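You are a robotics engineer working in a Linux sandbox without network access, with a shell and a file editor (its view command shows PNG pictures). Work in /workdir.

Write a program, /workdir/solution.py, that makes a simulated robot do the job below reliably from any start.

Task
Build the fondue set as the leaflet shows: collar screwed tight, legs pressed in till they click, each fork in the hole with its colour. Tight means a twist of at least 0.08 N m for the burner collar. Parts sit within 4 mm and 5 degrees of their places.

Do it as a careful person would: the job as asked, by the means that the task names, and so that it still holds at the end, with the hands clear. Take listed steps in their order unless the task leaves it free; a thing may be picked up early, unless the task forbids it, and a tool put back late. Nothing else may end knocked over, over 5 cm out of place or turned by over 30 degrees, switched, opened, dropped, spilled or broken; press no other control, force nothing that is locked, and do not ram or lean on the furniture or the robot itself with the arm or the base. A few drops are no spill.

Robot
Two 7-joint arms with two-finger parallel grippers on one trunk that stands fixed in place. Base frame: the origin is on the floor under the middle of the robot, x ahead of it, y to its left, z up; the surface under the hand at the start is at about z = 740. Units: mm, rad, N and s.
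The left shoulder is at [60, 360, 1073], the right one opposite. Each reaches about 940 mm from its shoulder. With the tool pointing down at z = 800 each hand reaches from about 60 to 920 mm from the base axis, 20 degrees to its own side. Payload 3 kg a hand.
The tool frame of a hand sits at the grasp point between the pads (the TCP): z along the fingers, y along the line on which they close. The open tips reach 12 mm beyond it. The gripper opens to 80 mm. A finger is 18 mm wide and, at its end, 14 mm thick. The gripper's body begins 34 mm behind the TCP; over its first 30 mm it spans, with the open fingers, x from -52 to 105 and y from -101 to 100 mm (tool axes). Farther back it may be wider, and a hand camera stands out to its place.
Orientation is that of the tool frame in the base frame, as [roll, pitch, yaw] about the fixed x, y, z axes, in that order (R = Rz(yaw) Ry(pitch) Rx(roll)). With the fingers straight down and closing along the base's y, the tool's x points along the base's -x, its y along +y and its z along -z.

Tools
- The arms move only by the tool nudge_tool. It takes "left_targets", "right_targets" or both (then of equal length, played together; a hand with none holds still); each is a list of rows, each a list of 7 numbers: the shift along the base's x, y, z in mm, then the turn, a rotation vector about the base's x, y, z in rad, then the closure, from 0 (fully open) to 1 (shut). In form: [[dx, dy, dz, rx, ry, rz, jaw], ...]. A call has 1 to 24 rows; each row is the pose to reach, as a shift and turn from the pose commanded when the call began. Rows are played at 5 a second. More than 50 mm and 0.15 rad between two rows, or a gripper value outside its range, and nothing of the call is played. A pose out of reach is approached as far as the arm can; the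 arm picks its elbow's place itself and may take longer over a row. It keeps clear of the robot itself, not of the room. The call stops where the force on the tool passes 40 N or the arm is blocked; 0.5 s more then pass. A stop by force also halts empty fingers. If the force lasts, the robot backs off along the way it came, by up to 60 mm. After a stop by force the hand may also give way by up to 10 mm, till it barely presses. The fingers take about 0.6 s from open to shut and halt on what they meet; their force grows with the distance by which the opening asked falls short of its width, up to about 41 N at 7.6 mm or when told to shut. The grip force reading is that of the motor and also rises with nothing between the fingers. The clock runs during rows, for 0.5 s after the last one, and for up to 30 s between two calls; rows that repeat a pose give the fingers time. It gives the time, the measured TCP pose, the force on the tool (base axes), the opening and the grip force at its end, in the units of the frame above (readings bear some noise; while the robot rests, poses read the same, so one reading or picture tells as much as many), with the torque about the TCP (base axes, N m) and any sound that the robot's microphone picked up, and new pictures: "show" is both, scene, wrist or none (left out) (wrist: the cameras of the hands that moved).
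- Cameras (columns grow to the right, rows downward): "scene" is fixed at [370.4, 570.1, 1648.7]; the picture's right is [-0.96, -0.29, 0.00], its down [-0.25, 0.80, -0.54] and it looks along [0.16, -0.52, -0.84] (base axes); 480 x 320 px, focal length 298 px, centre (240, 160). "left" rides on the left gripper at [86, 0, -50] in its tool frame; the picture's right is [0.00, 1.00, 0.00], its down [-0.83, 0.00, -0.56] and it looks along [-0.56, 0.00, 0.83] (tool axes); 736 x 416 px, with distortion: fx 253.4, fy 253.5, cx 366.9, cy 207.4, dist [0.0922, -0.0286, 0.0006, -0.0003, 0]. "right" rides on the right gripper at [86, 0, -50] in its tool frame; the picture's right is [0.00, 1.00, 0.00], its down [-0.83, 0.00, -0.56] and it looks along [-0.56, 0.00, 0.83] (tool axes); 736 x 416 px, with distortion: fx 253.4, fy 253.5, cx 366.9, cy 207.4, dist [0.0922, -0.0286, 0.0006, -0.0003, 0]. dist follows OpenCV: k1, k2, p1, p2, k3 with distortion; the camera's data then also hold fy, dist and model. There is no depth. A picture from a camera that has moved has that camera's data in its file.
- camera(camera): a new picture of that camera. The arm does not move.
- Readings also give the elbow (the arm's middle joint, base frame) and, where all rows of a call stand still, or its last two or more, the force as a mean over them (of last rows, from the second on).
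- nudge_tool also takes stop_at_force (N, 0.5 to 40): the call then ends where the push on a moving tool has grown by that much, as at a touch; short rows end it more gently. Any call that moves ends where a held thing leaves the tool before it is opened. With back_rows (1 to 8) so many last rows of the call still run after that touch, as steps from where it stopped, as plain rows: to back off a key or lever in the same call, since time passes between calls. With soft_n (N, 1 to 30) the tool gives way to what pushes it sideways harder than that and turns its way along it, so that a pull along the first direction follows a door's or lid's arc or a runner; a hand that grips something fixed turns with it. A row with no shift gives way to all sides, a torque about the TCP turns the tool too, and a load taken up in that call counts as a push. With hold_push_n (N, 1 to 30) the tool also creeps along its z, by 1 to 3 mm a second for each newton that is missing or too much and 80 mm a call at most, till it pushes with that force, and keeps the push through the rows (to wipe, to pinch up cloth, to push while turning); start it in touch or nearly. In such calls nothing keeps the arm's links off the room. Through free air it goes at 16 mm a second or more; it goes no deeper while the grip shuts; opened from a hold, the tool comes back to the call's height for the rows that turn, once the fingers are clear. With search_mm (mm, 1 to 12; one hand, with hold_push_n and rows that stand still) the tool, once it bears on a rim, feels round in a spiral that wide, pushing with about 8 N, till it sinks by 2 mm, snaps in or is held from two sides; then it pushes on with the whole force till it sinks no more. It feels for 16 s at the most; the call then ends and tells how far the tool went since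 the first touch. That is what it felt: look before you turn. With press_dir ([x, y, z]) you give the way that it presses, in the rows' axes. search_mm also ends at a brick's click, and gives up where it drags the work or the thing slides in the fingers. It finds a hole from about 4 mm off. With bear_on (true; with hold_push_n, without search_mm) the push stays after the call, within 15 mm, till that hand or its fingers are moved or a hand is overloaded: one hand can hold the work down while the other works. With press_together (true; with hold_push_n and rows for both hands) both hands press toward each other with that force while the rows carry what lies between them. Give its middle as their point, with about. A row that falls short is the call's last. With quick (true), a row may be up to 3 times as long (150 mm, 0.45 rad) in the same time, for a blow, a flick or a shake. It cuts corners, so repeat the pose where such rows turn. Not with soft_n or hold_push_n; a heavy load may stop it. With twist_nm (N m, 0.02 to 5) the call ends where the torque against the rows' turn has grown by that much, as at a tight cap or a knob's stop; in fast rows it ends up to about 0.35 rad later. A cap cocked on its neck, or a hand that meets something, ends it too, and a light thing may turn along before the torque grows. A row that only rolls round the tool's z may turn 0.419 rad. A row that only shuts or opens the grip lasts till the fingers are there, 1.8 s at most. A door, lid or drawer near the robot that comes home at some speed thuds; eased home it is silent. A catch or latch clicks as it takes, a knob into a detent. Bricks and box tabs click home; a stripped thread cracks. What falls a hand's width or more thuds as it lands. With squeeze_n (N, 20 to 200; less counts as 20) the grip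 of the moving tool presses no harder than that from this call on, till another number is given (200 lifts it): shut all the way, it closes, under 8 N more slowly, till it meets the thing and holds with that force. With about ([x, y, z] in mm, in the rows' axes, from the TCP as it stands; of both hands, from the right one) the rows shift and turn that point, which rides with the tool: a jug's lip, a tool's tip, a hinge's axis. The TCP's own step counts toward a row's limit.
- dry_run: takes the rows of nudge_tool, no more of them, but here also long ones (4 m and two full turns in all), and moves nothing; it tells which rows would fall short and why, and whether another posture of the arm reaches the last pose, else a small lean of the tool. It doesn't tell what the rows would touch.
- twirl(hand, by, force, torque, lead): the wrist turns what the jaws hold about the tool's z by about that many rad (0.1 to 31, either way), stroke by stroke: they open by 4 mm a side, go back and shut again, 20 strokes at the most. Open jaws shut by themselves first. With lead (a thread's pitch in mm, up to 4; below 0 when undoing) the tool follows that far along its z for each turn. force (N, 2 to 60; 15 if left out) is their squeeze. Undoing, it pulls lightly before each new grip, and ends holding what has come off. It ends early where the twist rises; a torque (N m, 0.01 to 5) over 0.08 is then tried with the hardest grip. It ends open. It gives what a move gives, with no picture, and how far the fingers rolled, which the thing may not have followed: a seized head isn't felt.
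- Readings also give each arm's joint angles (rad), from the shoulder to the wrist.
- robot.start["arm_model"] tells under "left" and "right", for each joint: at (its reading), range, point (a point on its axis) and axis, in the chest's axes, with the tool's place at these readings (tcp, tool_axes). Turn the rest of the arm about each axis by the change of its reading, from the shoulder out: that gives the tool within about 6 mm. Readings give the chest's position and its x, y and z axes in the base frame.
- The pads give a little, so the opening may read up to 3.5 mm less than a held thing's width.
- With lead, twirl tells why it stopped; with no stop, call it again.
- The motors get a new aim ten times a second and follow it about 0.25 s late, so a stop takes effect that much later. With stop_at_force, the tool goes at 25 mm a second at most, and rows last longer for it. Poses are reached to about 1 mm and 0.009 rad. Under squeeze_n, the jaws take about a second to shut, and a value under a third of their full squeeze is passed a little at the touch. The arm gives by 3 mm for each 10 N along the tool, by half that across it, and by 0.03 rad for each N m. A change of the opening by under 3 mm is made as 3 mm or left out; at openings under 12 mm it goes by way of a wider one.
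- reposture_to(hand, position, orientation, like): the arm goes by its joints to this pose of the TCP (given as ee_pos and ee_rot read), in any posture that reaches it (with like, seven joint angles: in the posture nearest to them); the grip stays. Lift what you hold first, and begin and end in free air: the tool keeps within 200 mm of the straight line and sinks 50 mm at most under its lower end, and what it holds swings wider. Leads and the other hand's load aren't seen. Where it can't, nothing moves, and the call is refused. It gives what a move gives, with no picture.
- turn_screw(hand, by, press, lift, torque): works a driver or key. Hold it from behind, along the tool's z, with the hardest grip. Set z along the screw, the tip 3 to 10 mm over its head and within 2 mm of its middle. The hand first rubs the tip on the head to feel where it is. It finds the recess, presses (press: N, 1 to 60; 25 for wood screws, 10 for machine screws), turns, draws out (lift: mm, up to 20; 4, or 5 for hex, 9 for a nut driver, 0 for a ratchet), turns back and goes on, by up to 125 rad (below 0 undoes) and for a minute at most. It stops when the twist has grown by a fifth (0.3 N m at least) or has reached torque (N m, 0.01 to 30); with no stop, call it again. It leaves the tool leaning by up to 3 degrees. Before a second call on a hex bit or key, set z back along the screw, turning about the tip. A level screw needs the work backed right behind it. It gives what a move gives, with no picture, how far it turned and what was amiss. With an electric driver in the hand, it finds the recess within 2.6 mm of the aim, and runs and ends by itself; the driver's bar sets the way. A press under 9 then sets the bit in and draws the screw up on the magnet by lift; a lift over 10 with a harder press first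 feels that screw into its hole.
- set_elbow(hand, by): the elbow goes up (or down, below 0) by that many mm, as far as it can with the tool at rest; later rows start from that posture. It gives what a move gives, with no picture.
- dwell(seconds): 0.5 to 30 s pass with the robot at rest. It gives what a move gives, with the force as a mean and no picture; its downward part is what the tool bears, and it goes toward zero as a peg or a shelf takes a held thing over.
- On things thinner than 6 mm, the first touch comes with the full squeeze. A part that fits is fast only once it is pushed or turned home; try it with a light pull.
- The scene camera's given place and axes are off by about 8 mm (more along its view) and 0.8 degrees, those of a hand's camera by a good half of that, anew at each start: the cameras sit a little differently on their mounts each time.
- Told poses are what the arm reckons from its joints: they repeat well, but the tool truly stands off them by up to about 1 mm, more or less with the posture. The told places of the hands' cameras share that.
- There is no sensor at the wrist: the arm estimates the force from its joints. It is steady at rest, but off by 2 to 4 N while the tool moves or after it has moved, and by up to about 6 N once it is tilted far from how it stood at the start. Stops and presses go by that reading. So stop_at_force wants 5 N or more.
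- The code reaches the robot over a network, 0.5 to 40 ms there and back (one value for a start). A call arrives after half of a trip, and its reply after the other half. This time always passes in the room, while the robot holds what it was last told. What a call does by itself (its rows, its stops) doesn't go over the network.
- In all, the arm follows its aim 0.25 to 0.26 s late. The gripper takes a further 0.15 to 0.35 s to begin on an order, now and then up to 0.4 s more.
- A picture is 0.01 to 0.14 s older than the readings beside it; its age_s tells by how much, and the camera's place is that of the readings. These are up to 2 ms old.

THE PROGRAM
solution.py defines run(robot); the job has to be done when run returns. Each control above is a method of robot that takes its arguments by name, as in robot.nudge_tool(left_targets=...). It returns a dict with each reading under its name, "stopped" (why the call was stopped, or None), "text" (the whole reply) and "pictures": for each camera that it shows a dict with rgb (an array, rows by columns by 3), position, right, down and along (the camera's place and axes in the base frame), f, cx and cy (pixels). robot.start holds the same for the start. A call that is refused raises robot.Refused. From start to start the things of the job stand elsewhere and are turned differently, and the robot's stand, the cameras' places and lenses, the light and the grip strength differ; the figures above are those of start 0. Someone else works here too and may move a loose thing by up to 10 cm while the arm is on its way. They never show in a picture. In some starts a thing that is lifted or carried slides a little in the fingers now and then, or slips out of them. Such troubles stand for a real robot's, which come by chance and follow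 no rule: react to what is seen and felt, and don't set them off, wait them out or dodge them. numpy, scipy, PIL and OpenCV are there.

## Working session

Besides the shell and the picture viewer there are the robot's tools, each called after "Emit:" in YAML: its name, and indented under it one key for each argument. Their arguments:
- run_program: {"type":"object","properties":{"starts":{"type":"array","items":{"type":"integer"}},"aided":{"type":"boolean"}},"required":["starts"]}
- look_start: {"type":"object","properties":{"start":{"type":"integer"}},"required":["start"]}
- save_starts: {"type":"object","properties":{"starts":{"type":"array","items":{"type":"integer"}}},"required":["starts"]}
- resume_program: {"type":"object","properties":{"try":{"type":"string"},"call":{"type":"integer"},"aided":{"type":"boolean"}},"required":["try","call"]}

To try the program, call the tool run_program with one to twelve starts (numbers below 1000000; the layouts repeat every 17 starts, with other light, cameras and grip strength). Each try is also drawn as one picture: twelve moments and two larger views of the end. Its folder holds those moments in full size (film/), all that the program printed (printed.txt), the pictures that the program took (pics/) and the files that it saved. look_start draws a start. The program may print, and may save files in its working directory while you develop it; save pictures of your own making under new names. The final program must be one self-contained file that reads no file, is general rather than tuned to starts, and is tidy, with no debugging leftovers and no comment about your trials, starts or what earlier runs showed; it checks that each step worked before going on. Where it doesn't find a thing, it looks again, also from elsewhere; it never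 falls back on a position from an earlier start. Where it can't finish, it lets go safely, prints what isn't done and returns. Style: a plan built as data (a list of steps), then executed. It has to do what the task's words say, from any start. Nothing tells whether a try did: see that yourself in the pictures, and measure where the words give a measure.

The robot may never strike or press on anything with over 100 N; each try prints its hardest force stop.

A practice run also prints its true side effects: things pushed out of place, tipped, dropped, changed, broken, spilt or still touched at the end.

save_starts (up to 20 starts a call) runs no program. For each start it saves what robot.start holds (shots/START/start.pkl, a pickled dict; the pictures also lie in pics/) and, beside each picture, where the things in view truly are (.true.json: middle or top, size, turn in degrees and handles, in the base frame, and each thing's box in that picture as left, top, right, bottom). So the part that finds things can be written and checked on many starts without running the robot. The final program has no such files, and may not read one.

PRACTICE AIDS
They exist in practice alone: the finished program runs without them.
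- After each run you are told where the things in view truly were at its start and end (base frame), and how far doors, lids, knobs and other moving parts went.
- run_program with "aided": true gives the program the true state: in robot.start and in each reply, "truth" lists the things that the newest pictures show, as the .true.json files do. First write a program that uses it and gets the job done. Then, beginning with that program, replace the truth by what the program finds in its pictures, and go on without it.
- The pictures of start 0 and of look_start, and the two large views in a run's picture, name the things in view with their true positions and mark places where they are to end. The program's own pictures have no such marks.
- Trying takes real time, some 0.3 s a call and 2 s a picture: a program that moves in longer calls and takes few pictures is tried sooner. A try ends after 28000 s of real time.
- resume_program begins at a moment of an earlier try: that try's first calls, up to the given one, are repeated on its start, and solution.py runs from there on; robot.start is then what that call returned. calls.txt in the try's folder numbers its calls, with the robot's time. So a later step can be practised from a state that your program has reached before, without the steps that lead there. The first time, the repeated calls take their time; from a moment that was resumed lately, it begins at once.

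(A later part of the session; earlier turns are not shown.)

```bash
cd /workdir; cat src/55_fallen.py src/60_skills.py
```

```text
# ------------------------------------------------------------------------------------- fallen things

def height_map(scene, thing, corner, shape, gap):
    """How high the things reach on which this one may land, on a grid; it may get under the ring, unless it is the pot."""
    points = np.concatenate([other.cloud for other in scene.others(thing, *scene.built(RING, POT) * (thing.kind is not POT))])
    cells = np.rint((points[:, :2] - corner) / gap).astype(int)
    inside = ((cells >= 0) & (cells < shape)).all(1)
    heights = np.full(shape, scene.level, np.float32)
    np.maximum.at(heights, tuple(cells[inside].T), points[inside, 2])
    return cv2.morphologyEx(heights, cv2.MORPH_CLOSE, np.ones((3, 3), np.uint8))


def ground_under(scene, thing, points):
    corner, gap = points[:, :2].min(0) - 9, 3.0
    cells = np.rint((points[:, :2] - corner) / gap).astype(int)
    return height_map(scene, thing, corner, cells.max(0) + 4, gap)[tuple(cells.T)]


def let_sink(scene, thing):
    """Takes a fallen thing to lie on what was right under it, till it is found."""
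    thing.pose = raised(thing.pose, min((ground_under(scene, thing, thing.cloud) - thing.cloud[:, 2]).max(), 0))


def attitudes(kind, step, steepest):
    """Poses of a part with its centre at the origin, about a step apart, that do not stand that centre too high."""
    quarter = int(np.pi / 2 / step) + 1
    pitches = np.arange(-2 * quarter * kind.folds, 2 * quarter + 1) * np.pi / 2 / quarter
    pitched = turn(Y, pitches[np.abs(pitches) < steepest]) @ shift(*-kind.skin.mean(0))
    heights = -apply(pitched, kind.skin)[..., 2].min(-1)
    for pose in pitched[heights < heights.min() + 35]:
        count = int(4 * quarter * (kind.folds or np.sin(lean(pose)))) + 1
        yield from turn(Z, np.arange(count) * 2 * np.pi / count) @ pose


def landings(scene, thing, kind, low, high, gap):
    """Stacks of poses in which a thing could have come to rest within a rectangle: borne on all sides of its centre."""
    border, size = int(1.5 * kind.radius / gap) + 2, ((high - low) / gap).astype(int) + 1
    heights = height_map(scene, thing, low - border * gap, size + 2 * border, gap)
    for attitude in attitudes(kind, gap / kind.radius, 0.6 if thing.kind in (RING, POT, RAIL) else 4):
        skin = apply(attitude, kind.skin).astype(np.float32)
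        skin = skin[np.argsort(skin[:, 2])]
        under = skin[np.unique(np.floor(skin[:, :2] / max(gap, kind.radius / 8)) @ (1, 1000), return_index=True)[1]]
        sectors = np.where(length(under[:, :2]) < 0.15 * kind.radius, 8, np.arctan2(under[:, 1], under[:, 0]) // (np.pi / 4) % 8).astype(int)
        bearing = np.zeros((9, *size), np.float32)
        for (i, j), z, sector in zip(np.rint(under[:, :2] / gap).astype(int) + border, under[:, 2], sectors):
            np.maximum(bearing[sector], heights[i:i + size[0], j:j + size[1]] - z, out=bearing[sector])
        top = bearing.max(0)
        borne = bearing > top - 0.55 * gap
        steady = borne[8] | np.all([borne[np.arange(k, k + 4) % 8].any(0) for k in range(8)], 0)
        yield (shift(*(low + gap * np.argwhere(steady)).T, top[steady]) @ attitude).astype(np.float32)


def evidence(views, edges, poses):
    """How much speaks for each pose: edges that are borne out count for it, the others against."""
    return sum((support - 0.25) * share for support, share in (view.edge_support(edges, poses) for view in views)) / len(views)


def sift(views, kind, poses, count):
    """The likeliest of many poses, judged by ever more of the edges."""
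    for (colour, points), view in product(kind.swatches if kind is not RAIL else (), views):
        poses = poses[view.colour_at(colour, apply(poses, points[:2])).mean(-1) > 0.45]
    merits, order = np.zeros(len(poses)), np.random.default_rng(0).permutation(len(kind.edges))
    for view, rows in zip(views * 3, np.split(order, np.cumsum([6, 6, 12, 24, 48]))):
        if len(poses) > count and len(rows):
            merits = merits + len(rows) * evidence([view], kind.edges[rows], poses)
            best = np.argsort(-merits)[:max(count, len(poses) // 3)]
            poses, merits = poses[best], merits[best]
    return poses[:count]


def likely_landings(scene, thing, kind, views, low, high):
    """The likeliest poses of a fallen thing that looks like this kind. Of a round part, the core is searched for first."""
    core, spins = kind, turn(Z, [0])
    if thing.kind not in (RAIL, *RODS):
        width = kind.skin[:, 1].max() + 1
        core = Kind(kind.name, kind.skin[length(kind.skin[:, :2]) < width], [kind.edges[length(kind.edges[:, :2]) < width]], folds=0)
        spins = turn(Z, np.arange(0, 2 * np.pi, 3.5 / kind.radius) if kind.folds else [0])
        if thing.kind in TUMBLED:
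            spins = np.r_[spins, shift(z=2 * core.middle[2]) @ turn(X, np.pi) @ spins]
    landed = np.concatenate([sift(views, core, stack, 10) for stack in landings(scene, thing, core, low, high, 3 + core.radius / 100)])
    landed = landed[best_apart(core, landed, evidence(views, core.edges, landed), 14)]
    return [pose @ spins[np.argmax(evidence(views, kind.edges, pose @ spins))] for pose in landed]


def search_fallen(scene, thing, views, point, reach):
    """The evidence for the best pose of a thing that may lie in any way near a point, or in one of its places, and that pose."""
    low, high = np.maximum(point[:2] - reach, scene.low), np.minimum(point[:2] + reach, scene.high)
    scene.expose(views, thing)
    for view in views:
        if thing.kind is LEG:
            view.silhouette("soot")
        for other in scene.others(thing):
            if other.kind.outlines and (thing.kind is not LEG or "black" in dict(other.kind.swatches)):
                view.blank_out(other.kind.edges, other.pose)
    places = list(thing.places)
    if thing.kind not in RODS:
        places += [pose for _, pose in search(views, thing.kind, raised(thing.kind.rest, scene.level), low, high, 2)]
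    known, found = cKDTree(np.concatenate([other.cloud for other in scene.others(thing, scene.board)])), [(0, None)]
    for kind in FALLEN.get(thing.kind, [thing.kind]):
        for pose in places + (likely_landings(scene, thing, kind, views, low, high) if thing is not scene.board else []):
            guess = Guess(kind, pose, np.repeat((2.5, 2.5 / kind.radius), 3))
            home_in(views, guess, 3, 250)
            adjust(views, [guess], (2, 1.2))
            if np.mean(known.query(apply(guess.best, kind.skin))[0] < 3) < 0.3:
                tint = np.mean([[view.colour_at(colour, apply(guess.best, points)).mean() for colour, points in kind.swatches] for view in views])
                found.append((evidence(views, kind.edges, guess.best) * tint * (1.3 if lean(guess.best) < 0.1 else 1), guess.best))
    return max(found, key=lambda each: each[0])


def read_dots(views, pose):
    """The rail's pose, turned so that its coloured dots and its holes are where the views show them, or else out of sight."""
    poses, dots, holes = pose @ RAIL_TURNS, RAIL.outlines[1], np.concatenate(RAIL.outlines[2:5])
    merits = 2 * evidence(views, dots, poses) + evidence(views, holes, poses) + evidence(views, holes, poses @ RAIL_TURNS[2])
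    for view in views:
        faces = (poses[:, :3, 2] * unit(spot(view.camera) - apply(pose, [RAIL.middle]))).sum(1) > 0.2
        merits += faces * np.mean([view.colour_at(colour, apply(poses, points)).mean(1) - 0.6 for colour, points in RAIL.swatches], 0)
    return poses[np.argmax(merits)]


def bed(kind, pose):
    """A level frame under the middle of the thick part of a lying rod, with x along it, and the rod's pose if it lay flat on that."""
    middle = kind.skin[length(kind.skin[:, :2]) > 5].mean(0)
    frame_ = shift(*apply(pose, [middle])[0] - ROD_RADIUS * Z) @ turn(Z, np.arctan2(pose[1, 2], pose[0, 2]))
    return frame_, raised(frame_, ROD_RADIUS) @ turn(Y, np.pi / 2) @ shift(*-middle)


def spine(kind, pose):
    return apply(pose, spread_over(0 * Z, kind.skin[:, 2].max() * Z, 4))


def settled(scene, thing, pose):
    """A measured pose, made exact where it is nearly that of a part that stands on the table or of a rod that lies flat."""
    kind = thing.kind
    if kind in RODS and abs(pose[2, 2]) < 0.15:
        frame_, flat = bed(kind, pose)
        ground = ground_under(scene, thing, np.r_[[spot(frame_)], spine(kind, pose)])
        if ground[0] > ground.max() - 2 and abs(ground[0] - spot(frame_)[2]) < 6:
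            return raised(flat, ground[0] - spot(frame_)[2])
    clearance = apply(pose, kind.skin)[:, 2].min() - scene.level
    if abs(clearance) < 5 and lean(pose) < 0.06:
        return shift(*spot(pose)[:2], scene.level) @ turn(Z, heading(pose)) @ kind.rest
    return raised(pose, -clearance) if clearance < 3 else pose


def find_again(scene, thing):
    """Searches around the place where a thing was, then all over the table; what turns up gets a second look."""
    def view_of(point, distances):
        with suppress(Refusal):
            views.append(look_at(scene, nearest_arm(scene, point), point, views[-1:], distances, 1.2))

    last = np.r_[thing.centre[:2], thing.cloud[:, 2].min() + 20]
    grid = [np.r_[x, y, scene.level + 20] for x in scene.low[0] + np.array([130, 390]) for y in np.arange(scene.low[1] + 130, scene.high[1], 260)]
    views = []
    for point in [last, last, *sorted(grid, key=lambda each: length(each - last))]:
        del views[0 if point is not last else 2:]
        for _ in range(2):
            view_of(point, (290, 340, 400))
        weight, pose = search_fallen(scene, thing, views, point, 160) if len(views) > 1 else (0, None)
        if weight > 0.06:
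            middle = apply(pose, [thing.kind.middle])[0]
            view_of(middle, (200, 260, 330))
            weight, pose = search_fallen(scene, thing, views, middle, 30)
        if weight > 0.1:
            thing.pose, thing.lost = settled(scene, thing, read_dots(views, pose) if thing.kind is RAIL else pose), False
            if thing.kind in RODS:
                track(scene, thing, views, 2)
            return scene.place_board(scene.board.pose)
    raise Hopeless(f"the {thing.kind.name} cannot be found")


def fingertip_presses(side):
    """Ways to press the tips of the shut fingers on a rod in its bed; for rolling it to one side they had best reach far back."""
    return [grip for x, y in product((0, -30, 30), (0, 3, -3, 5, -5, 7, -7))
            for grip in grips([shift(x, y)], 2 * ROD_RADIUS, -LEAST_SPARE, LEAST_SPARE, np.arange(8) * np.pi / 4, (0,),
                              abs(x) / 60 + 0.3 * (side * y if side else abs(y) / 2))]


def plan_drag(scene, rod_):
    """How to roll or slide a lying leg or fork, under the fingertips, toward where it can be gripped: (Hold, stroke), or None."""
    frame_, rooms = bed(rod_.kind, rod_.pose)[0], [Room(scene, arm, scene.others(rod_), False) for arm in scene.arms]
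    for distance, way in product((12, 25, 45, 70, 100, 140), (Y, -Y, X, -X)):
        offset = rotate(frame_, way)
        swept = spine(rod_.kind, rod_.pose) + spread_over(0, distance + 6, 3)[:, None, None] * offset
        ground = ground_under(scene, rod_, swept.reshape(-1, 3)).reshape(swept.shape[:2])
        if np.ptp(ground, axis=0).max() > 4 or swept[-1, :, 0].min() < scene.low[0] + 20:
            continue
        if best_of(map(cheapest, stances(scene, rod_, shift(*distance * offset) @ rod_.pose, RESCUE_GRIPS[rod_.kind]))):
            stroke, presses = offset * (min(2 * distance, 34) if way[1] else distance + 6), fingertip_presses(way[1])
            marks = shift(*np.outer((0, 0.5, 1), stroke).T) @ frame_
            if hold := best_of(cheapest(*(Stance(room, replace(rod_.kind, folds=1), mark, presses) for mark in marks)) for room in rooms):
                return hold, stroke
    return None


# -------------------------------------------------------------------------------------------- skills

def track(scene, thing, views, mm=4.0, least=PRESENT):
    """Refits a thing near where it was, if the views bear that out; returns the guess."""
    guess = scene.fit(views, Guess(thing.looks, thing.pose, (mm, mm, 0.7, 0.005, 0.005, mm / thing.kind.radius)), thing)
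    if not guess.refuted(least):
        thing.pose = guess.best
        scene.place_board(scene.board.pose)
    return guess


def refresh(scene, view, *known):
    """Refits the loose things near the camera, which may have been nudged."""
    for thing in scene.others(*known):
        if thing.seat is None and thing.kind.outlines and length(thing.centre - spot(view.camera)) < 260:
            track(scene, thing, [view], 1.5, SURE)


def fairness(views, kind, usual, poses):
    """Makes poses count for less where less of the part would show than in any of the usual ones."""
    shown, least = (sum(view.edge_support(kind.edges, each)[1] for view in views) for each in (poses, usual))
    return np.minimum(1, shown / (np.min(least) + 1e-6))


def slid_poses(arm, widest, farthest):
    """The poses of the held thing if it has slid down in the fingers, swung by up to the widest angle
    and slid toward the fingertips by up to the farthest way."""
    ranges = np.arange(-6 - arm.slide, 36 - arm.slide / 2, 1.5), np.arange(-widest, widest, 0.02), np.arange(0, farthest + 1, 2)
    drop, swing, ahead = (grid.ravel() for grid in np.meshgrid(*ranges))
    slides = np.outer(drop, unit(-arm.pose[2, :3] * (1, 0, 1))) + np.outer(ahead, Z)
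    return arm.pose @ shift(*slides.T) @ turn(Y, swing) @ inverse(arm.grip)


def gauge_grip(scene, arm, views):
    """Measures how the held thing lies in the fingers; returns the guess that fits. The first view is the hand's own."""
    thing, tool, alone, is_fork = arm.held, arm.pose, len(views) == 1, arm.held.kind in FORKS.values()
    if is_fork:
        views = views[1:]       # its own hand's camera sees it end on
        slack = (1.5, 0.7, 1.5, 0.03, 0.025, 0.03) if len(views) > 1 else (1.5, 0.4, 1.5, 0.004, 0.025, 0.004)
    else:
        slack = (2, 0.7, 2, 0.05, 0.04, 0.07) if arm.opening < 8 else (1.5, 0.5, 1.5, 0.012, 0.025, 0.012)
    kept = Guess(thing.looks, thing.pose, np.multiply(slack, (0.3, 1, 0.3, 0.7, 0.3, 0.7) if alone and arm.opening > 8 else 1), frame=tool)
    if alone and thing.kind.awkward:
        return kept
    fair = partial(fairness, views, kept.kind, tool @ inverse(np.array([arm.grip, arm.first_grip])))
    guess, merit = kept, (scene.fit(views, kept, thing).merit or 0) * fair(kept.best)
    if len(views) > is_fork:
        looser = slack if is_fork else (*slack[:5], 0.07)
        poses = slid_poses(arm, 0.4 if alone else 1.2, 10 * is_fork)
        slid = poses[np.argmax(likeness(views, kept.kind, poses, close=True) * fair(poses))]
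        moved = scene.fit(views, Guess(kept.kind, slid, looser, frame=tool), thing)
        if (moved.merit or 0) * fair(moved.best) > max(merit + (0.1 if arm.slide < 6 else 0.02), PRESENT + 0.05):
            guess, merit = moved, moved.merit
    if merit > LIKELY:
        arm.finds_held_at(guess.best)
    else:
        kept.change[:] = 0
    return guess


def widest_opening(scene, thing, hold):
    """The opening of the fingers for the way down to a thing, as wide as its neighbours allow."""
    room, openings = Room(scene, hold.arm, scene.others(thing), False), np.linspace(hold.grip.opening, hold.grip.width + LEAST_SPARE, 5)
    tools = raised(hold.pose @ hold.grip.pose, np.array([3, 12, 35]))
    gaps = np.array([room.distances(apply(tools, hand_skin(opening)), 3.5).min() for opening in openings])
    return openings[np.argmax(gaps > gaps[-1] - 0.1)]


def check_ends(view, leg):
    """Makes sure that a lying leg has its foot where it is thought to be: the peg there is the thicker one."""
    near, far = sorted((leg.pose, leg.pose @ shift(z=105) @ turn(X, np.pi)), key=lambda pose: length(spot(pose) - spot(view.camera)))
    _, pixels, normals, seen = view.trace(post(3.35, 2, 8, gap=0.7), near)
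    excess = np.median(view.find_edges(pixels, 1.4 * normals, np.zeros(len(pixels)), 2.5)[0].reshape(2, -1), 1).mean()
    if seen.all() and leg.pose is not (near if excess > 0 else far):
        leg.pose = near if excess > 0 else far
        raise Trouble("it lies the other way round")


def take_hold(scene, thing, hold):
    """Comes down on a thing, looking at it all the way, and grips it."""
    arm, grip, opening = hold.arm, hold.grip, widest_opening(scene, thing, hold)
    if any(each.held for each in scene.arms):
        raise Trouble("a hand is not free")
    park(scene, scene.partner(arm))
    thing.pose = planned = hold.pose
    thing.tried.append((arm, grip))
    thing.places.append(planned)
    arm.set_opening(opening)
    travel(scene, arm, raised(planned @ grip.pose, STANDOFF), hold.posture)
    above, least, views = thing.cloud[:, 2].max() - spot(planned @ grip.pose)[2] + 24, PRESENT - 0.07 * thing.doubts, []
    for height in (above, 0, 0):
        views = views[-1:] + [scene.look(arm)]
        seen = track(scene, thing, views[-1:], least=least)
        gone = (seen.merit or 0) < least if height else seen.refuted(min(least, ABSENT))
        if gone or length(thing.centre - apply(planned, [thing.kind.middle])[0]) > 10:
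            thing.lost, thing.doubts = True, thing.doubts + 1
            raise Trouble("it is not where it was")
        track(scene, thing, views, 1.5)
        goal = raised(thing.pose @ grip.pose, height)
        if height:
            refresh(scene, views[-1], thing)
            arm.move(goal)
        elif length(spot(goal) - spot(arm.pose)) > 1.5:
            over = raised(goal, spot(arm.pose)[2] - spot(goal)[2])
            if length(spot(over) - spot(arm.pose)) > 1.5:
                arm.move(over, 5)
            if arm.feel(goal):
                thing.lost = True
                raise Trouble("the fingers met something")
    if thing.kind is LEG and lean(thing.pose) > 0.6:
        check_ends(views[-1], thing)
    arm.set_opening(0, squeeze_n=20 if thing.kind is CUP else 200)
    if not max(grip.width - 5, 1.5) < arm.opening < grip.width + 4:
        arm.set_opening(opening)
        thing.lost = True
        raise Trouble("the fingers missed it")
    taken = inverse(thing.pose) @ arm.pose
    taken = taken @ shift(y=spot(inverse(taken) @ grip.pose)[1])
    arm.grip = arm.first_grip = swung(taken, np.cross(taken[:3, 1], unit(grip.pose[:3, 1] * (1, 1, 0))), spot(taken))
    arm.held, arm.span, arm.sounds = thing, arm.opening, ""


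def pick(scene, thing, hold):
    take_hold(scene, thing, hold)
    hold.arm.move(raised(hold.arm.pose, 35), 12)
    view = scene.look(hold.arm)
    gauge_grip(scene, hold.arm, [view])
    refresh(scene, view, thing)


def hold_at(scene, arm, goal):
    """How the arm can put the held thing at a goal as it lies in the fingers, or None."""
    room = Room(scene, arm, scene.others(arm.held), mind_partner=False)
    return cheapest(Stance(room, arm.held.kind, goal, [Grip(arm.grip, arm.opening - 2, arm.opening, 0)]))


def bring_over(scene, arm, goal, height):
    """Carries the held thing to a height above its goal; returns the goal, turned as suits the arm."""
    hold = hold_at(scene, arm, goal)
    if not hold:
        raise Trouble("it cannot be put there as it lies in the fingers")
    arm.held.places.append(hold.pose)
    travel(scene, arm, raised(hold.pose @ arm.grip, height), hold.posture)
    return hold.pose


def let_go(scene, arm):
    """Opens the fingers a little and, with the other hand out of the way, lifts them clear."""
    thing, arm.held = arm.held, None
    if arm.jaw == 1:
        arm.set_opening(arm.opening + 12)
    park(scene, scene.partner(arm))
    arm.move(raised(arm.pose, thing.cloud[:, 2].max() - spot(arm.pose)[2] + 60), 15)


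def set_down(scene, arm, goal):
    """Puts the held thing on the table."""
    goal = bring_over(scene, arm, goal, 25)
    gauge_grip(scene, arm, [scene.look(arm)])
    arm.move(raised(goal @ arm.grip, 8))
    arm.feel(raised(goal @ arm.grip, -4), 6, 2)
    arm.held.pose, arm.held.tried = goal, []
    let_go(scene, arm)


def put_aside(scene, arm):
    """Frees the hand: puts what it holds on the nearest clear part of the table that it can reach."""
    thing = arm.held
    goals = (goal for pitch in (None, np.pi / 2)[:1 + (thing.kind in TUMBLED)]
             for goal in some_of(free_spots(scene, thing, thing.centre, pitch), 100) if hold_at(scene, arm, goal))
    for _, goal in zip(range(3), goals):
        with suppress(Trouble):
            set_down(scene, arm, goal)
        if not arm.held:
            return


def abandon(scene, arm):
    """If the fingers pinch something, lowers it till it bears on what is under it, and opens them."""
    if arm.jaw == 1 and arm.opening > SHUT:
        arm.feel(raised(arm.pose, scene.level + 15 - spot(arm.pose)[2]), 6)
        arm.held = None
        arm.set_opening(arm.opening + 12)


def drag(scene, thing, hold, stroke):
    """Presses the shut fingers lightly on a lying leg or fork and draws them along."""
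    arm, press = hold.arm, hold.pose @ hold.grip.pose
    park(scene, scene.partner(arm))
    arm.set_opening(0)
    travel(scene, arm, raised(press, STANDOFF), hold.posture)
    arm.move(raised(press, 45))
    if arm.feel(raised(press, -9), 6, 3) and spot(arm.pose)[2] < spot(press)[2] + 5:
        arm.play(raised(arm.pose, -np.array([1.0, 2, 2])))
        arm.feel(shift(*stroke) @ arm.pose, 20, 3)
    thing.lost = True
    arm.move(raised(arm.pose, 60), 10)
    find_again(scene, thing)


def rescue(scene, thing):
    """Moves a thing that lies badly to a clear spot. If no hand can do that, it is dragged, or a loose part close to it is moved."""
    tree = cKDTree(thing.cloud)
    gaps = {part: tree.query(part.cloud)[0].min() for part in scene.things if part.seat is None and part.kind in GRIPS}
    for part in sorted(gaps, key=gaps.get):
        if gaps[part] < 45 and (plan := plan_rescue(scene, part, 0 if part is thing else 130)):
            hold, stop = plan
            pick(scene, part, hold)
            set_down(scene, hold.arm, stop)
            return find_again(scene, part)
        if part is thing and thing.kind in RODS and abs(thing.pose[2, 2]) < 0.2 and (plan := plan_drag(scene, thing)):
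            return drag(scene, thing, *plan)
    raise Hopeless("no hand can take it")


def lift_clear(scene, arm):
    """Raises a hand that is near something; by feel, if no way up is sure to be free."""
    if Room(scene, arm, scene.others(arm.held)).gaps(arm.pose[None], arm.joints[None], moving_skin(arm), 20)[0] < 20:
        for goal in raised(arm.pose, np.array([100, 60, 30])):
            with suppress(Trouble):
                return travel(scene, arm, goal, arm.track(goal[None], arm.joints[None])[0][0])
        arm.feel(raised(arm.pose, 60))


def regain(scene, keep_hold):
    """After a mishap: lifts the hands, frees them unless they are to keep hold, and finds what has been lost."""
    for thing in scene.lost():
        let_sink(scene, thing)
    for arm in scene.arms:
        if not arm.held:
            abandon(scene, arm)         # the fingers may have caught the end of what slipped
        lift_clear(scene, arm)
    for arm in scene.arms:
        if arm.held and not keep_hold:
            put_aside(scene, arm)
    for thing in scene.lost():
        find_again(scene, thing)


PATIENCE = 5400.0       # s after which nothing is tried a second time


def persist(scene, action, thing, *arguments, attempts=10):
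    """Does something to a thing, with fresh attempts after mishaps."""
    for attempt in range(attempts):
        try:
            if attempt or scene.lost() or any(arm.held for arm in scene.arms):
                regain(scene, keep_hold=attempt % 2 == 1)
            return action(scene, thing, *arguments)
        except Trouble as trouble:
            print(f"Mishap with the {thing.kind.name}: {trouble}.")
            if attempt == attempts - 1 or isinstance(trouble, Hopeless) or scene.time > PATIENCE:
                raise
```

```bash
cd /workdir; cat src/70_job.py
```

```text
# ------------------------------------------------------------------------------------------ assembly

@dataclass(eq=False)
class Fitting:
    """Where a part belongs and how it gets there."""
    kind: Kind
    seat: np.ndarray                # the part's place in the board's frame
    entry: float                    # how far above that it is clear of what takes it
    base: tuple = (BOARD,)          # the parts on which it is lined up
    stops: tuple = (-4, 3)          # between which heights above its seat it comes to rest if it has gone in
    fasten: callable = None
    settle: callable = None         # the last touch before the fingers leave it
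    leans: bool = False             # its hole leaves it so much play that it does not stay upright
    limits: tuple = (3, 0.06)       # how far it may be off, sideways and in angle

    def goal(self, scene):
        return scene.board.pose @ self.seat

    def occupant(self, scene):
        return next((thing for thing in scene.built(self.kind) if length(spot(thing.seat) - spot(self.seat)) < 1), None)

    def miss(self, scene, pose):
        """How far a pose is from the seat: sideways, in height and in angle."""
        off, folds = inverse(self.goal(scene)) @ pose, self.kind.folds
        yaw = np.angle(np.exp(1j * folds * heading(off))) / folds if folds and not self.fasten else 0
        return length(spot(off)[:2]), spot(off)[2], np.hypot(lean(off), yaw)

    def accepts(self, scene, pose):
        sideways, height, angle = self.miss(scene, pose)
        return sideways < self.limits[0] and abs(height) < 3 + 2 * self.leans and angle < self.limits[1]


def gauge_base(scene, fitting, views):
    """A guess about the board's pose, as told by the parts on which the fitting builds."""
    board, parts = scene.board, scene.built(*fitting.base)
    base = Kind("base", np.concatenate([apply(part.seat, part.kind.skin) for part in parts]),
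                [placed(part.seat, part.kind.edges) for part in parts],
                [(colour, apply(part.seat, points)) for part in parts for colour, points in part.kind.swatches])
    track(scene, board, views[:1], 2)
    guess = scene.fit(views, Guess(base, board.pose, (1.5, 1.5, 0.7, 0.003, 0.003, 0.01)), *parts)
    if guess.refuted(LIKELY):
        guess.change[:] = 0
        if len(views) > 2 and track(scene, board, views, least=LIKELY).refuted(LIKELY - 0.1 * board.doubts):
            board.lost, board.doubts = True, board.doubts + 1
            raise Trouble("the board is not where it was")
    return guess


def line_up(scene, arm, fitting, seat, helpings):
    """Brings the held thing just over its seat by eye; returns the seat's pose.

    The other hand lends so many views, and more where the thing or its base is hard to make out.
    """
    thing, helper, goal, views = arm.held, scene.partner(arm), scene.board.pose @ seat, []
    for _ in range(5):
        views = [scene.look(arm)] + [scene.look(helper) for _ in views[1:2]]
        with suppress(Refusal):
            while len(views) <= helpings:
                views.append(look_at(scene, helper, spot(raised(goal, fitting.entry + 12)), views[-1:]))
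        for view in views[1:]:
            view.slack = 3 * view.slack
        held, base = gauge_grip(scene, arm, views), gauge_base(scene, fitting, views)
        if held.refuted(LIKELY + 0.08 * (len(views) == 2)) or base.refuted(LIKELY):
            if helpings < 2:
                helpings += 1
                continue
            if fitting.leans and held.refuted(LIKELY) and len(thing.fitters) < 3:
                regain(scene, keep_hold=False)
                raise Trouble("it cannot be made out in the fingers")
        elif len(views) > 1:
            adjust(views, [held, base], (1.8, 1.3, 1.0))
            arm.finds_held_at(held.best)
        goal = base.best @ seat
        off = inverse(raised(goal, fitting.entry + 7)) @ thing.pose
        if length(spot(off) * (1, 1, 0.5)) < 2.5 and lean(off) < 0.03:
            break
        if lean(off) > 0.15:
            raise Trouble("it has swung in the fingers")
        arm.move(raised(goal @ arm.grip, fitting.entry + 7), 10)
    return goal


TAPS = np.r_[[np.zeros(3)], hoop(1.0, 0, 5), hoop(1.9, 0, 8)][:, :2]       # where the way in is felt for
CORNER = np.array([-1.0, 1.0, 0.0])     # the way, in the board's frame, in which the forks are made to lean


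def way_down(scene, fitting, goal):
    """The poses of a thing in short steps from over its seat to under it.

    A fork cannot stay upright in its wide, square hole. It leans the least with its foot near the corner into which
    it falls, so it is led there, and stops just short of the bottom.
    """
    if not fitting.leans:
        return raised(goal, np.arange(fitting.entry + 1.5, -13, -2.5))
    heights, corner = np.r_[spread_over(fitting.entry + 1.5, 3, 2.5), 3], rotate(scene.board.pose, CORNER)
    shares = np.interp(heights, (8, 36), (1, 0))
    feet = spot(goal) + np.outer(heights, Z) + np.outer(shares, 2.4 * corner)
    return shift(*feet.T) @ turn(np.cross(Z, 0.013 * corner), shares) @ shift(*-spot(goal)) @ goal


def insert(scene, arm, fitting):
    """Lines the held thing up over its seat and lowers it by feel; returns the seat, turned as the thing is."""
    thing, (lowest, highest) = arm.held, fitting.stops
    thing.fitters.append(arm)
    seat = inverse(scene.board.pose) @ bring_over(scene, arm, fitting.goal(scene), fitting.entry + 45)
    for attempt in range(3):
        goal = line_up(scene, arm, fitting, seat, min(thing.kind.awkward + attempt, 2))
        for x, y in TAPS if attempt else TAPS[:6]:
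            arm.move(shift(x, y, fitting.entry + 4) @ goal @ arm.grip, 5)
            arm.play(way_down(scene, fitting, shift(x, y) @ goal) @ arm.grip, stop_at_force=7)
            height = spot(thing.pose)[2] - spot(goal)[2]
            if lowest < height < highest:
                return seat
            arm.move(raised(arm.pose, max(fitting.entry + 4 - height, 4)), 8)
            if height <= lowest:
                break
    regain(scene, keep_hold=False)
    raise Trouble("it does not go in")


def screw_tight(arm):
    """Screws the collar down till the twist stops it twice running."""
    collar, arm.held, stops = arm.held, None, 0
    try:
        for _ in range(5):
            reply = arm.call("twirl", hand=arm.name, by=22, force=20, torque=0.15, lead=3)
            stops = stops + 1 if "twist at the wrist rose" in reply["text"] else 0
            if stops == 2:
                return
        raise Trouble("it does not get tight")
    finally:
        arm.held, arm.jaw = collar, 1 - arm.opening / FULL_OPENING


def press_home(arm):
    """Presses a leg down till it clicks; without a click, a light pull tells whether it is fast."""
    def clicked():
        return "snap" in arm.sounds or "click" in arm.sounds

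    arm.stay(8, hold_push_n=30, press_dir=[0, 0, -1])
    if not clicked():
        arm.feel(raised(arm.pose, -26), 38, 2)
    arm.ease_off()
    if not clicked():
        start = arm.pose
        fast = arm.feel(raised(start, 7), 6, 1)
        arm.feel(start, 6, 2)
        if not fast:
            raise Trouble("it does not click")


def take_up_play(scene, arm):
    """Pushes the rail against its pins the way the forks will push it, so that it cannot shift under those that stand."""
    arm.play(shift(*np.outer((0.8, 1.7, 1.7, 1.7), rotate(scene.board.pose, CORNER)).T) @ arm.pose)


def stand_free(scene, arm):
    """Opens the fingers while they press a fork lightly down, so that its foot cannot kick out."""
    arm.play(raised(arm.pose, -np.array([1.5, 3, 4, 5, 5])))
    fork_, arm.held = arm.held, None
    arm.set_opening(arm.opening + 24)
    arm.held = fork_


def spun_pose(scene, thing, views):
    """The thing's pose, turned about its axis to where its handle shows."""
    poses = thing.pose @ turn(Z, np.linspace(-0.6, 0.6, 61))
    scene.expose(views, thing)
    return poses[np.argmax(likeness(views, thing.kind, poses, close=True) * fairness(views, thing.kind, thing.pose, poses))]


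def confirm(scene, fitting, thing, views):
    """Checks by eye that a thing sits in its place; where the views leave doubt, it adds some from other sides."""
    for extra in range(4):
        if len(views) > fitting.leans:
            track(scene, scene.board, views, 2)
            if fitting.leans:
                guess = Guess(thing.kind, thing.pose, (1, 1, 1.5, 0.06, 0.06, 0.01), frame=raised(thing.pose, fitting.entry / 2))
            else:
                pose = spun_pose(scene, thing, views) if thing.kind is POT else thing.pose
                guess = Guess(thing.kind, pose, (2, 2, 2, 0.03, 0.03, 0.16 if fitting.fasten else 0.05))
            present = (scene.fit(views, guess, thing).merit or 0) > PRESENT - 0.03 * extra
            if present and fitting.accepts(scene, guess.best):
                return scene.set_seat(thing, thing.seat @ turn(Z, guess.change[5]))
        if extra < 3:
            views = views[-2:] + [look_at(scene, nearest_arm(scene, thing.centre), thing.centre, views[-1:] * extra, (200, 260, 330))]
    scene.set_seat(thing, None)
    thing.pose, thing.lost = guess.best, not present
    raise Trouble("it does not sit right")


def fetch(scene, thing, goal):
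    """Takes a thing up with a grip that suits its goal, by way of the table if need be; returns the arm."""
    for arm in scene.arms:
        if arm.held is thing:
            return arm
    for _ in range(6):
        try:
            hold, stop = plan_carry(scene, thing, goal)
        except Refusal:
            rescue(scene, thing)
            continue
        pick(scene, thing, hold)
        if stop is None:
            return hold.arm
        set_down(scene, hold.arm, stop)
    raise Trouble("no grip suits its place")


def grip_in_place(scene, thing):
    """Grips a thing where it stands; returns the arm."""
    hold = best_of(map(cheapest, stances(scene, thing, thing.pose)))
    if not hold:
        raise Trouble("no hand can take it")
    take_hold(scene, thing, hold)
    return hold.arm


def put_in(scene, thing, fitting):
    """Builds one thing in and checks it. What stands in its place already is at most gripped anew, to be fastened."""
    sideways, height, angle = fitting.miss(scene, thing.pose)
    if thing.seat is not None or not fitting.fasten and fitting.accepts(scene, thing.pose):
        scene.set_seat(thing, fitting.seat)
        return confirm(scene, fitting, thing, [])
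    if fitting.fasten and sideways < 3 and height < fitting.stops[1] and angle < 0.08:
        arm, seat = grip_in_place(scene, thing), fitting.seat
    else:
        arm = fetch(scene, thing, fitting.goal(scene))
        seat = insert(scene, arm, fitting)
    try:
        if fitting.fasten:
            if min(length(spot(grip.pose) - spot(arm.grip)) for grip in GRIPS[thing.kind] if not grip.cost) > 8:
                raise Trouble("it needs a better grip")
            park(scene, scene.partner(arm))
            fitting.fasten(arm)
        if fitting.settle:
            fitting.settle(scene, arm)
        scene.set_seat(thing, seat)
    finally:
        if arm.held:
            let_go(scene, arm)
    confirm(scene, fitting, thing, [scene.look(arm)])


def nearest(things, kind, goal):
    loose = (thing for thing in things if thing.kind is kind and thing.seat is None)
    return min(loose, key=lambda thing: (thing.put_off, length(thing.centre - spot(goal))))


def build_in(scene, fittings):
    """Builds in the parts of one step; one that fails is tried again after the others."""
    for last_turn in (len(fittings) == 1, True):
        for fitting in fittings:
            if not fitting.occupant(scene):
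                thing = nearest(scene.things, fitting.kind, fitting.goal(scene))
                try:
                    persist(scene, put_in, thing, fitting)
                except Trouble:
                    thing.put_off = True
                    if last_turn:
                        raise


def move_closer(scene, thing, goal, built):
    """Moves a thing to where it can still be fetched once the built things stand."""
    hold, stop = plan_carry(scene, thing, goal, built)
    if stop is not None:
        pick(scene, thing, hold)
        set_down(scene, hold.arm, stop)


def bring_near(scene, fittings):
    """Moves those parts of the coming steps to the front that the stand and the pot would bar the way to."""
    later = list(scene.things)
    for fitting in fittings:
        goal = fitting.goal(scene)
        thing = nearest(later, fitting.kind, goal)
        later.remove(thing)
        if fitting.kind in (BOWL, RAIL):
            with suppress(Trouble):
                persist(scene, move_closer, thing, goal, later, attempts=4)
        later.append(Thing(fitting.kind, goal, fitting.seat))


def look_over(sights, scene, fittings):
    """Checks once more, looking at some points over the board, parts that only lie in their places; puts right what has come out."""
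    views = []
    for point in apply(scene.board.pose, sights):
        for _ in range(2):
            with suppress(Trouble):
                views.append(look_at(scene, nearest_arm(scene, point), point, views[-1:], (260, 330, 400)))
    for fitting in fittings:
        with suppress(Trouble):
            confirm(scene, fitting, fitting.occupant(scene), views)
    build_in(scene, fittings)


# ---------------------------------------------------------------------------------------------- plan

@dataclass
class Step:
    title: str
    action: callable
    fittings: list = ()


LID = [Fitting(SNUFFER, shift(z=28.5), 7, (COLLAR,))]
LEGS = [Fitting(LEG, shift(x, y, -10), 10, stops=(-2, 5.5), fasten=press_home) for x, y in SOCKETS]
POT_RING = [Fitting(RING, shift(z=85), 12, (LEG,))]
CHEESE_POT = [Fitting(POT, shift(z=94.7) @ turn(Z, np.radians(-20)), 10, (RING,), (-9, 6))]
BOWLS = [Fitting(BOWL, shift(x, -135, -RECESS_DEPTH), 12) for x in (0, 66, -66)]
FORK_RAIL = [Fitting(RAIL, shift(y=145), 16, settle=take_up_play)]
FORK_SET = [Fitting(FORKS[colour], shift(x, 145, 0), 45, (RAIL,), (0, 30), settle=stand_free, leans=True, limits=(5, 0.15))
            for colour, x in reversed(RAIL_HOLES.items())]

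PLAN = [
    Step("find the parts", lambda scene, _: survey(scene)),
    Step("set the burner bowl into the board", build_in, [Fitting(BURNER, shift(z=-RECESS_DEPTH), 12)]),
    Step("put the fuel cup into the burner bowl", build_in, [Fitting(CUP, shift(z=-8), 22, (BURNER,))]),
    Step("screw the collar tight", build_in, [Fitting(COLLAR, shift(z=9.5), 16, (BURNER, CUP), (3, 9), screw_tight)]),
    Step("put the snuffer on", build_in, LID),
    Step("bring far parts within reach", bring_near, LEGS + POT_RING + CHEESE_POT + BOWLS + FORK_RAIL),
    Step("press the legs in", build_in, LEGS),
    Step("see that the snuffer still sits", partial(look_over, [(0, 0, 40)]), LID),
    Step("lay the ring on the legs", build_in, POT_RING),
    Step("set the pot on the middle of the ring", build_in, [replace(CHEESE_POT[0], limits=(2.5, 0.05))]),
    Step("set the pickle bowls into the board", build_in, BOWLS),
    Step("set the fork rail on its pins", build_in, FORK_RAIL),
    Step("stand each fork in the hole of its colour", build_in, FORK_SET),
    Step("look the set over", partial(look_over, [(0, 145, 90), (0, -100, 40)]), CHEESE_POT + BOWLS + FORK_RAIL + FORK_SET),
]


def withdraw(scene):
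    """Leaves the hands empty and clear of the work."""
    for arm in scene.arms:
        with suppress(Trouble):
            if arm.held:
                put_aside(scene, arm)
            abandon(scene, arm)
            lift_clear(scene, arm)
    for arm in scene.arms * 3:
        with suppress(Trouble):
            park(scene, arm)


def run(robot):
    scene = Scene(robot)
    for index, step in enumerate(PLAN):
        try:
            step.action(scene, step.fittings)
        except Exception as trouble:        # whatever it was, the hands still have to let go and get clear
            print(f"Stopped, because {trouble}. Not done:", "; ".join(step.title for step in PLAN[index:]))
            break
    else:
        print("The fondue set is built.")
    withdraw(scene)
```

```bash
cd /workdir; grep -v '    fit' runs/046_start140/log.txt | awk -F'[][]' '$2>=61 && $2<=130' | cut -c1-220 | head -60; echo; grep -v '    fit' runs/046_start145/log.txt | awk -F'[][]' '$2>=274 && $2<=380' | cut -c1-260
```

```text
[61]   calibrated 0.68 [ 656.51 -109.57  766.03] -0.2803964408668218 [array([ 82.32,   0.69, -47.89]), array([ 85.69,  -2.92, -44.32])]
[61]     search cheese pot 8 [0.81, 0.33]
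[61]   found cheese pot 8 [[750.6, -486.6, 779.2]]
[61]     search pot ring 8 [0.67, 0.11]
[61]   found pot ring 8 [[530.4, -523.8, 748.9]]
[61]     search fork rail 8 [0.67, 0.18]
[61]   found fork rail 8 [[848.9, 82.0, 763.0]]
[61]     search pickle bowl 8 [0.73, 0.72, 0.71, 0.31]
[61]   found pickle bowl 8 [[829.2, 242.6, 761.6], [826.3, -241.4, 761.4], [831.4, -123.7, 761.5]]
[61]     search leaflet 8 [0.67, 0.59]
[61]   found leaflet 8 [[1011.4, -89.9, 872.2]]
[61]     search block of legs 8 [0.61, 0.44]
[61]   found block of legs 8 [[483.7, 57.8, 749.4]]
[61]     search red fork 8 [0.55, 0.28]
[61]   found red fork 8 [[563.6, 272.1, 760.7]]
[61]     search yellow fork 8 [0.69, 0.28]
[61]   found yellow fork 8 [[521.2, 365.1, 760.7]]
[61]     search green fork 8 [0.56, 0.25]
[61]   found green fork 8 [[591.9, 210.6, 760.9]]
[61]     search blue fork 8 [0.62, 0.3]
[61]   found blue fork 8 [[535.3, 334.1, 760.7]]
[61]     search white fork 8 [0.58, 0.41]
[61]   found white fork 8 [[577.8, 241.3, 760.7]]
[61]     search purple fork 8 [0.59, 0.28]
[61]   found purple fork 8 [[549.4, 303.1, 760.7]]
[61]     search fuel cup 8 [0.76, 0.12]
[61]   found fuel cup 8 [[481.9, -255.9, 757.0]]
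[61]     search burner bowl 8 [0.69, 0.41]
[61]   found burner bowl 8 [[507.3, -364.8, 753.5]]
[61]     search burner collar 8 [0.56, 0.3]
[61]   found burner collar 8 [[482.4, -177.2, 753.0]]
[61]     search snuffer 8 [0.65, 0.26]
[61]   found snuffer 8 [[484.5, -104.8, 753.6]]
[61] !! MODE B
[61]   pick left [849.  82. 763.] cost 4.4 grip [ 0.  0. 38.] z [ 0.34  0.12 -0.93] q [ 0.25  1.15  0.07  0.8   0.29  1.01 -1.46]
[76]   picked: op 44.0 F [-2.1 -1.2  3.9] M [0.   0.21 0.  ]
[79]   set down at [715. 140. 841.]
[87]    l {'stop_at_force': 6} [715.6 159.  840.6] F [1.4 0.9 0.3] op 44.0 | stopped in row 6 
[89] !! TOPPLED rail 3 [715. 140. 841.] [0. 1. 0.]
[101]     fallen fork rail 2 160 0.03 [751.  26. 803.] 7 (125.9, [713.0, 140.0, 840.0], 90)
[113]     fallen fork rail 4 160 0.02 [751.  24. 804.] 7 (127.0, [713.0, 140.0, 840.0], 90)
[120]     fallen fork rail 2 160 0.09 [764. -37. 789.] 2 (191.3, [713.0, 140.0, 840.0], 90)

[274] DROP stand leg at [480.  57. 920.]
[275] !! Mishap with the stand leg: it slipped out of the fingers.
[284]     fallen stand leg 2 160 0.17 [502.  24. 777.] 91 None
[288]     fallen stand leg 3 30 0.18 [502.  24. 777.] 93 None
[288]   found again stand leg [501.5  24.4 777.1] lean 94 board [-42.  14.  11.] None
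[288]   pick left [502.  24. 777.] cost 3.4 grip [10.  0. 78.] z [-0.94  0.   -0.34] q [ 0.51  0.21  0.16  2.42  0.88  0.25 -1.41]
[300]   picked: op 11.6 F [1.  0.2 0.2] M [ 0.11  0.04 -0.2 ]
[302]   insert
[321]    l {'stop_at_force': 7} [578.  -37.4 832.9] F [ 2.1 -3.8 -0.4] op 11.6 | stopped in row 8 
[321]   inserted at [-0.37 -0.62  0.1 ] F [ 2.1 -3.8 -0.4]
[327] !! Mishap with the stand leg: it needs a better grip.
[327]   pick right [589. -35. 810.] cost 0.2 grip [ 0.  0. 80.] z [ 0.  0. -1.] q [ 0.55  0.37  0.    1.93 -0.    0.84 -0.75]
[345]   picked: op 13.0 F [-3.7  1.1  2.3] M [-0.08 -0.38  0.11]
[346]    r {'hold_push_n': 30, 'press_dir': [0, 0, -1]} [591.9 -32.5 836.5] F [-8.6 -2.2 30.1] op 13.0 | 
[347]    r {'stop_at_force': 38} [592.5 -30.  834.5] F [-4.9  1.9 -0.7] op 12.8 | stopped in row 5 (right hand): the force on the tool passed its limit at 40 N (the readings are from after the stop); the commanded pose is now the measured one
[351] !! Mishap with the stand leg: it does not click.
[351]   pick right [592. -31. 809.] cost 0.7 grip [ 0.  0. 82.] z [ 0.25  0.   -0.97] q [ 0.54  0.31  0.    2.09  0.24  0.53 -0.7 ]
[361]   picked: op 13.0 F [-2.7  1.5  0.8] M [-0.08 -0.28  0.01]
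[363]   insert
[369]    r {'stop_at_force': 7} [589.4 -35.6 837.9] F [-3.6  2.  -1.1] op 13.0 | stopped in row 9 
[369]   inserted at [-0.48 -0.3   0.7 ] F [-3.6  2.  -1.1]
[370]    r {'hold_push_n': 30, 'press_dir': [0, 0, -1]} [591.7 -34.4 837.9] F [-7.8 -0.6 29.4] op 13.0 | 
[371]    r {'stop_at_force': 38} [593.5 -32.6 837.1] F [-4.2  1.3  1.8] op 13.0 | stopped in row 5 (right hand): the force on the tool passed its limit at 42 N (the readings are from after the stop); the commanded pose is now the measured one
[375] !! Mishap with the stand leg: it does not click.
[375]   pick right [594. -31. 809.] cost 0.9 grip [ 0.  0. 82.] z [-0.25  0.   -0.97] q [ 0.61  0.45 -0.01  1.78 -0.23  1.05 -0.84]
```

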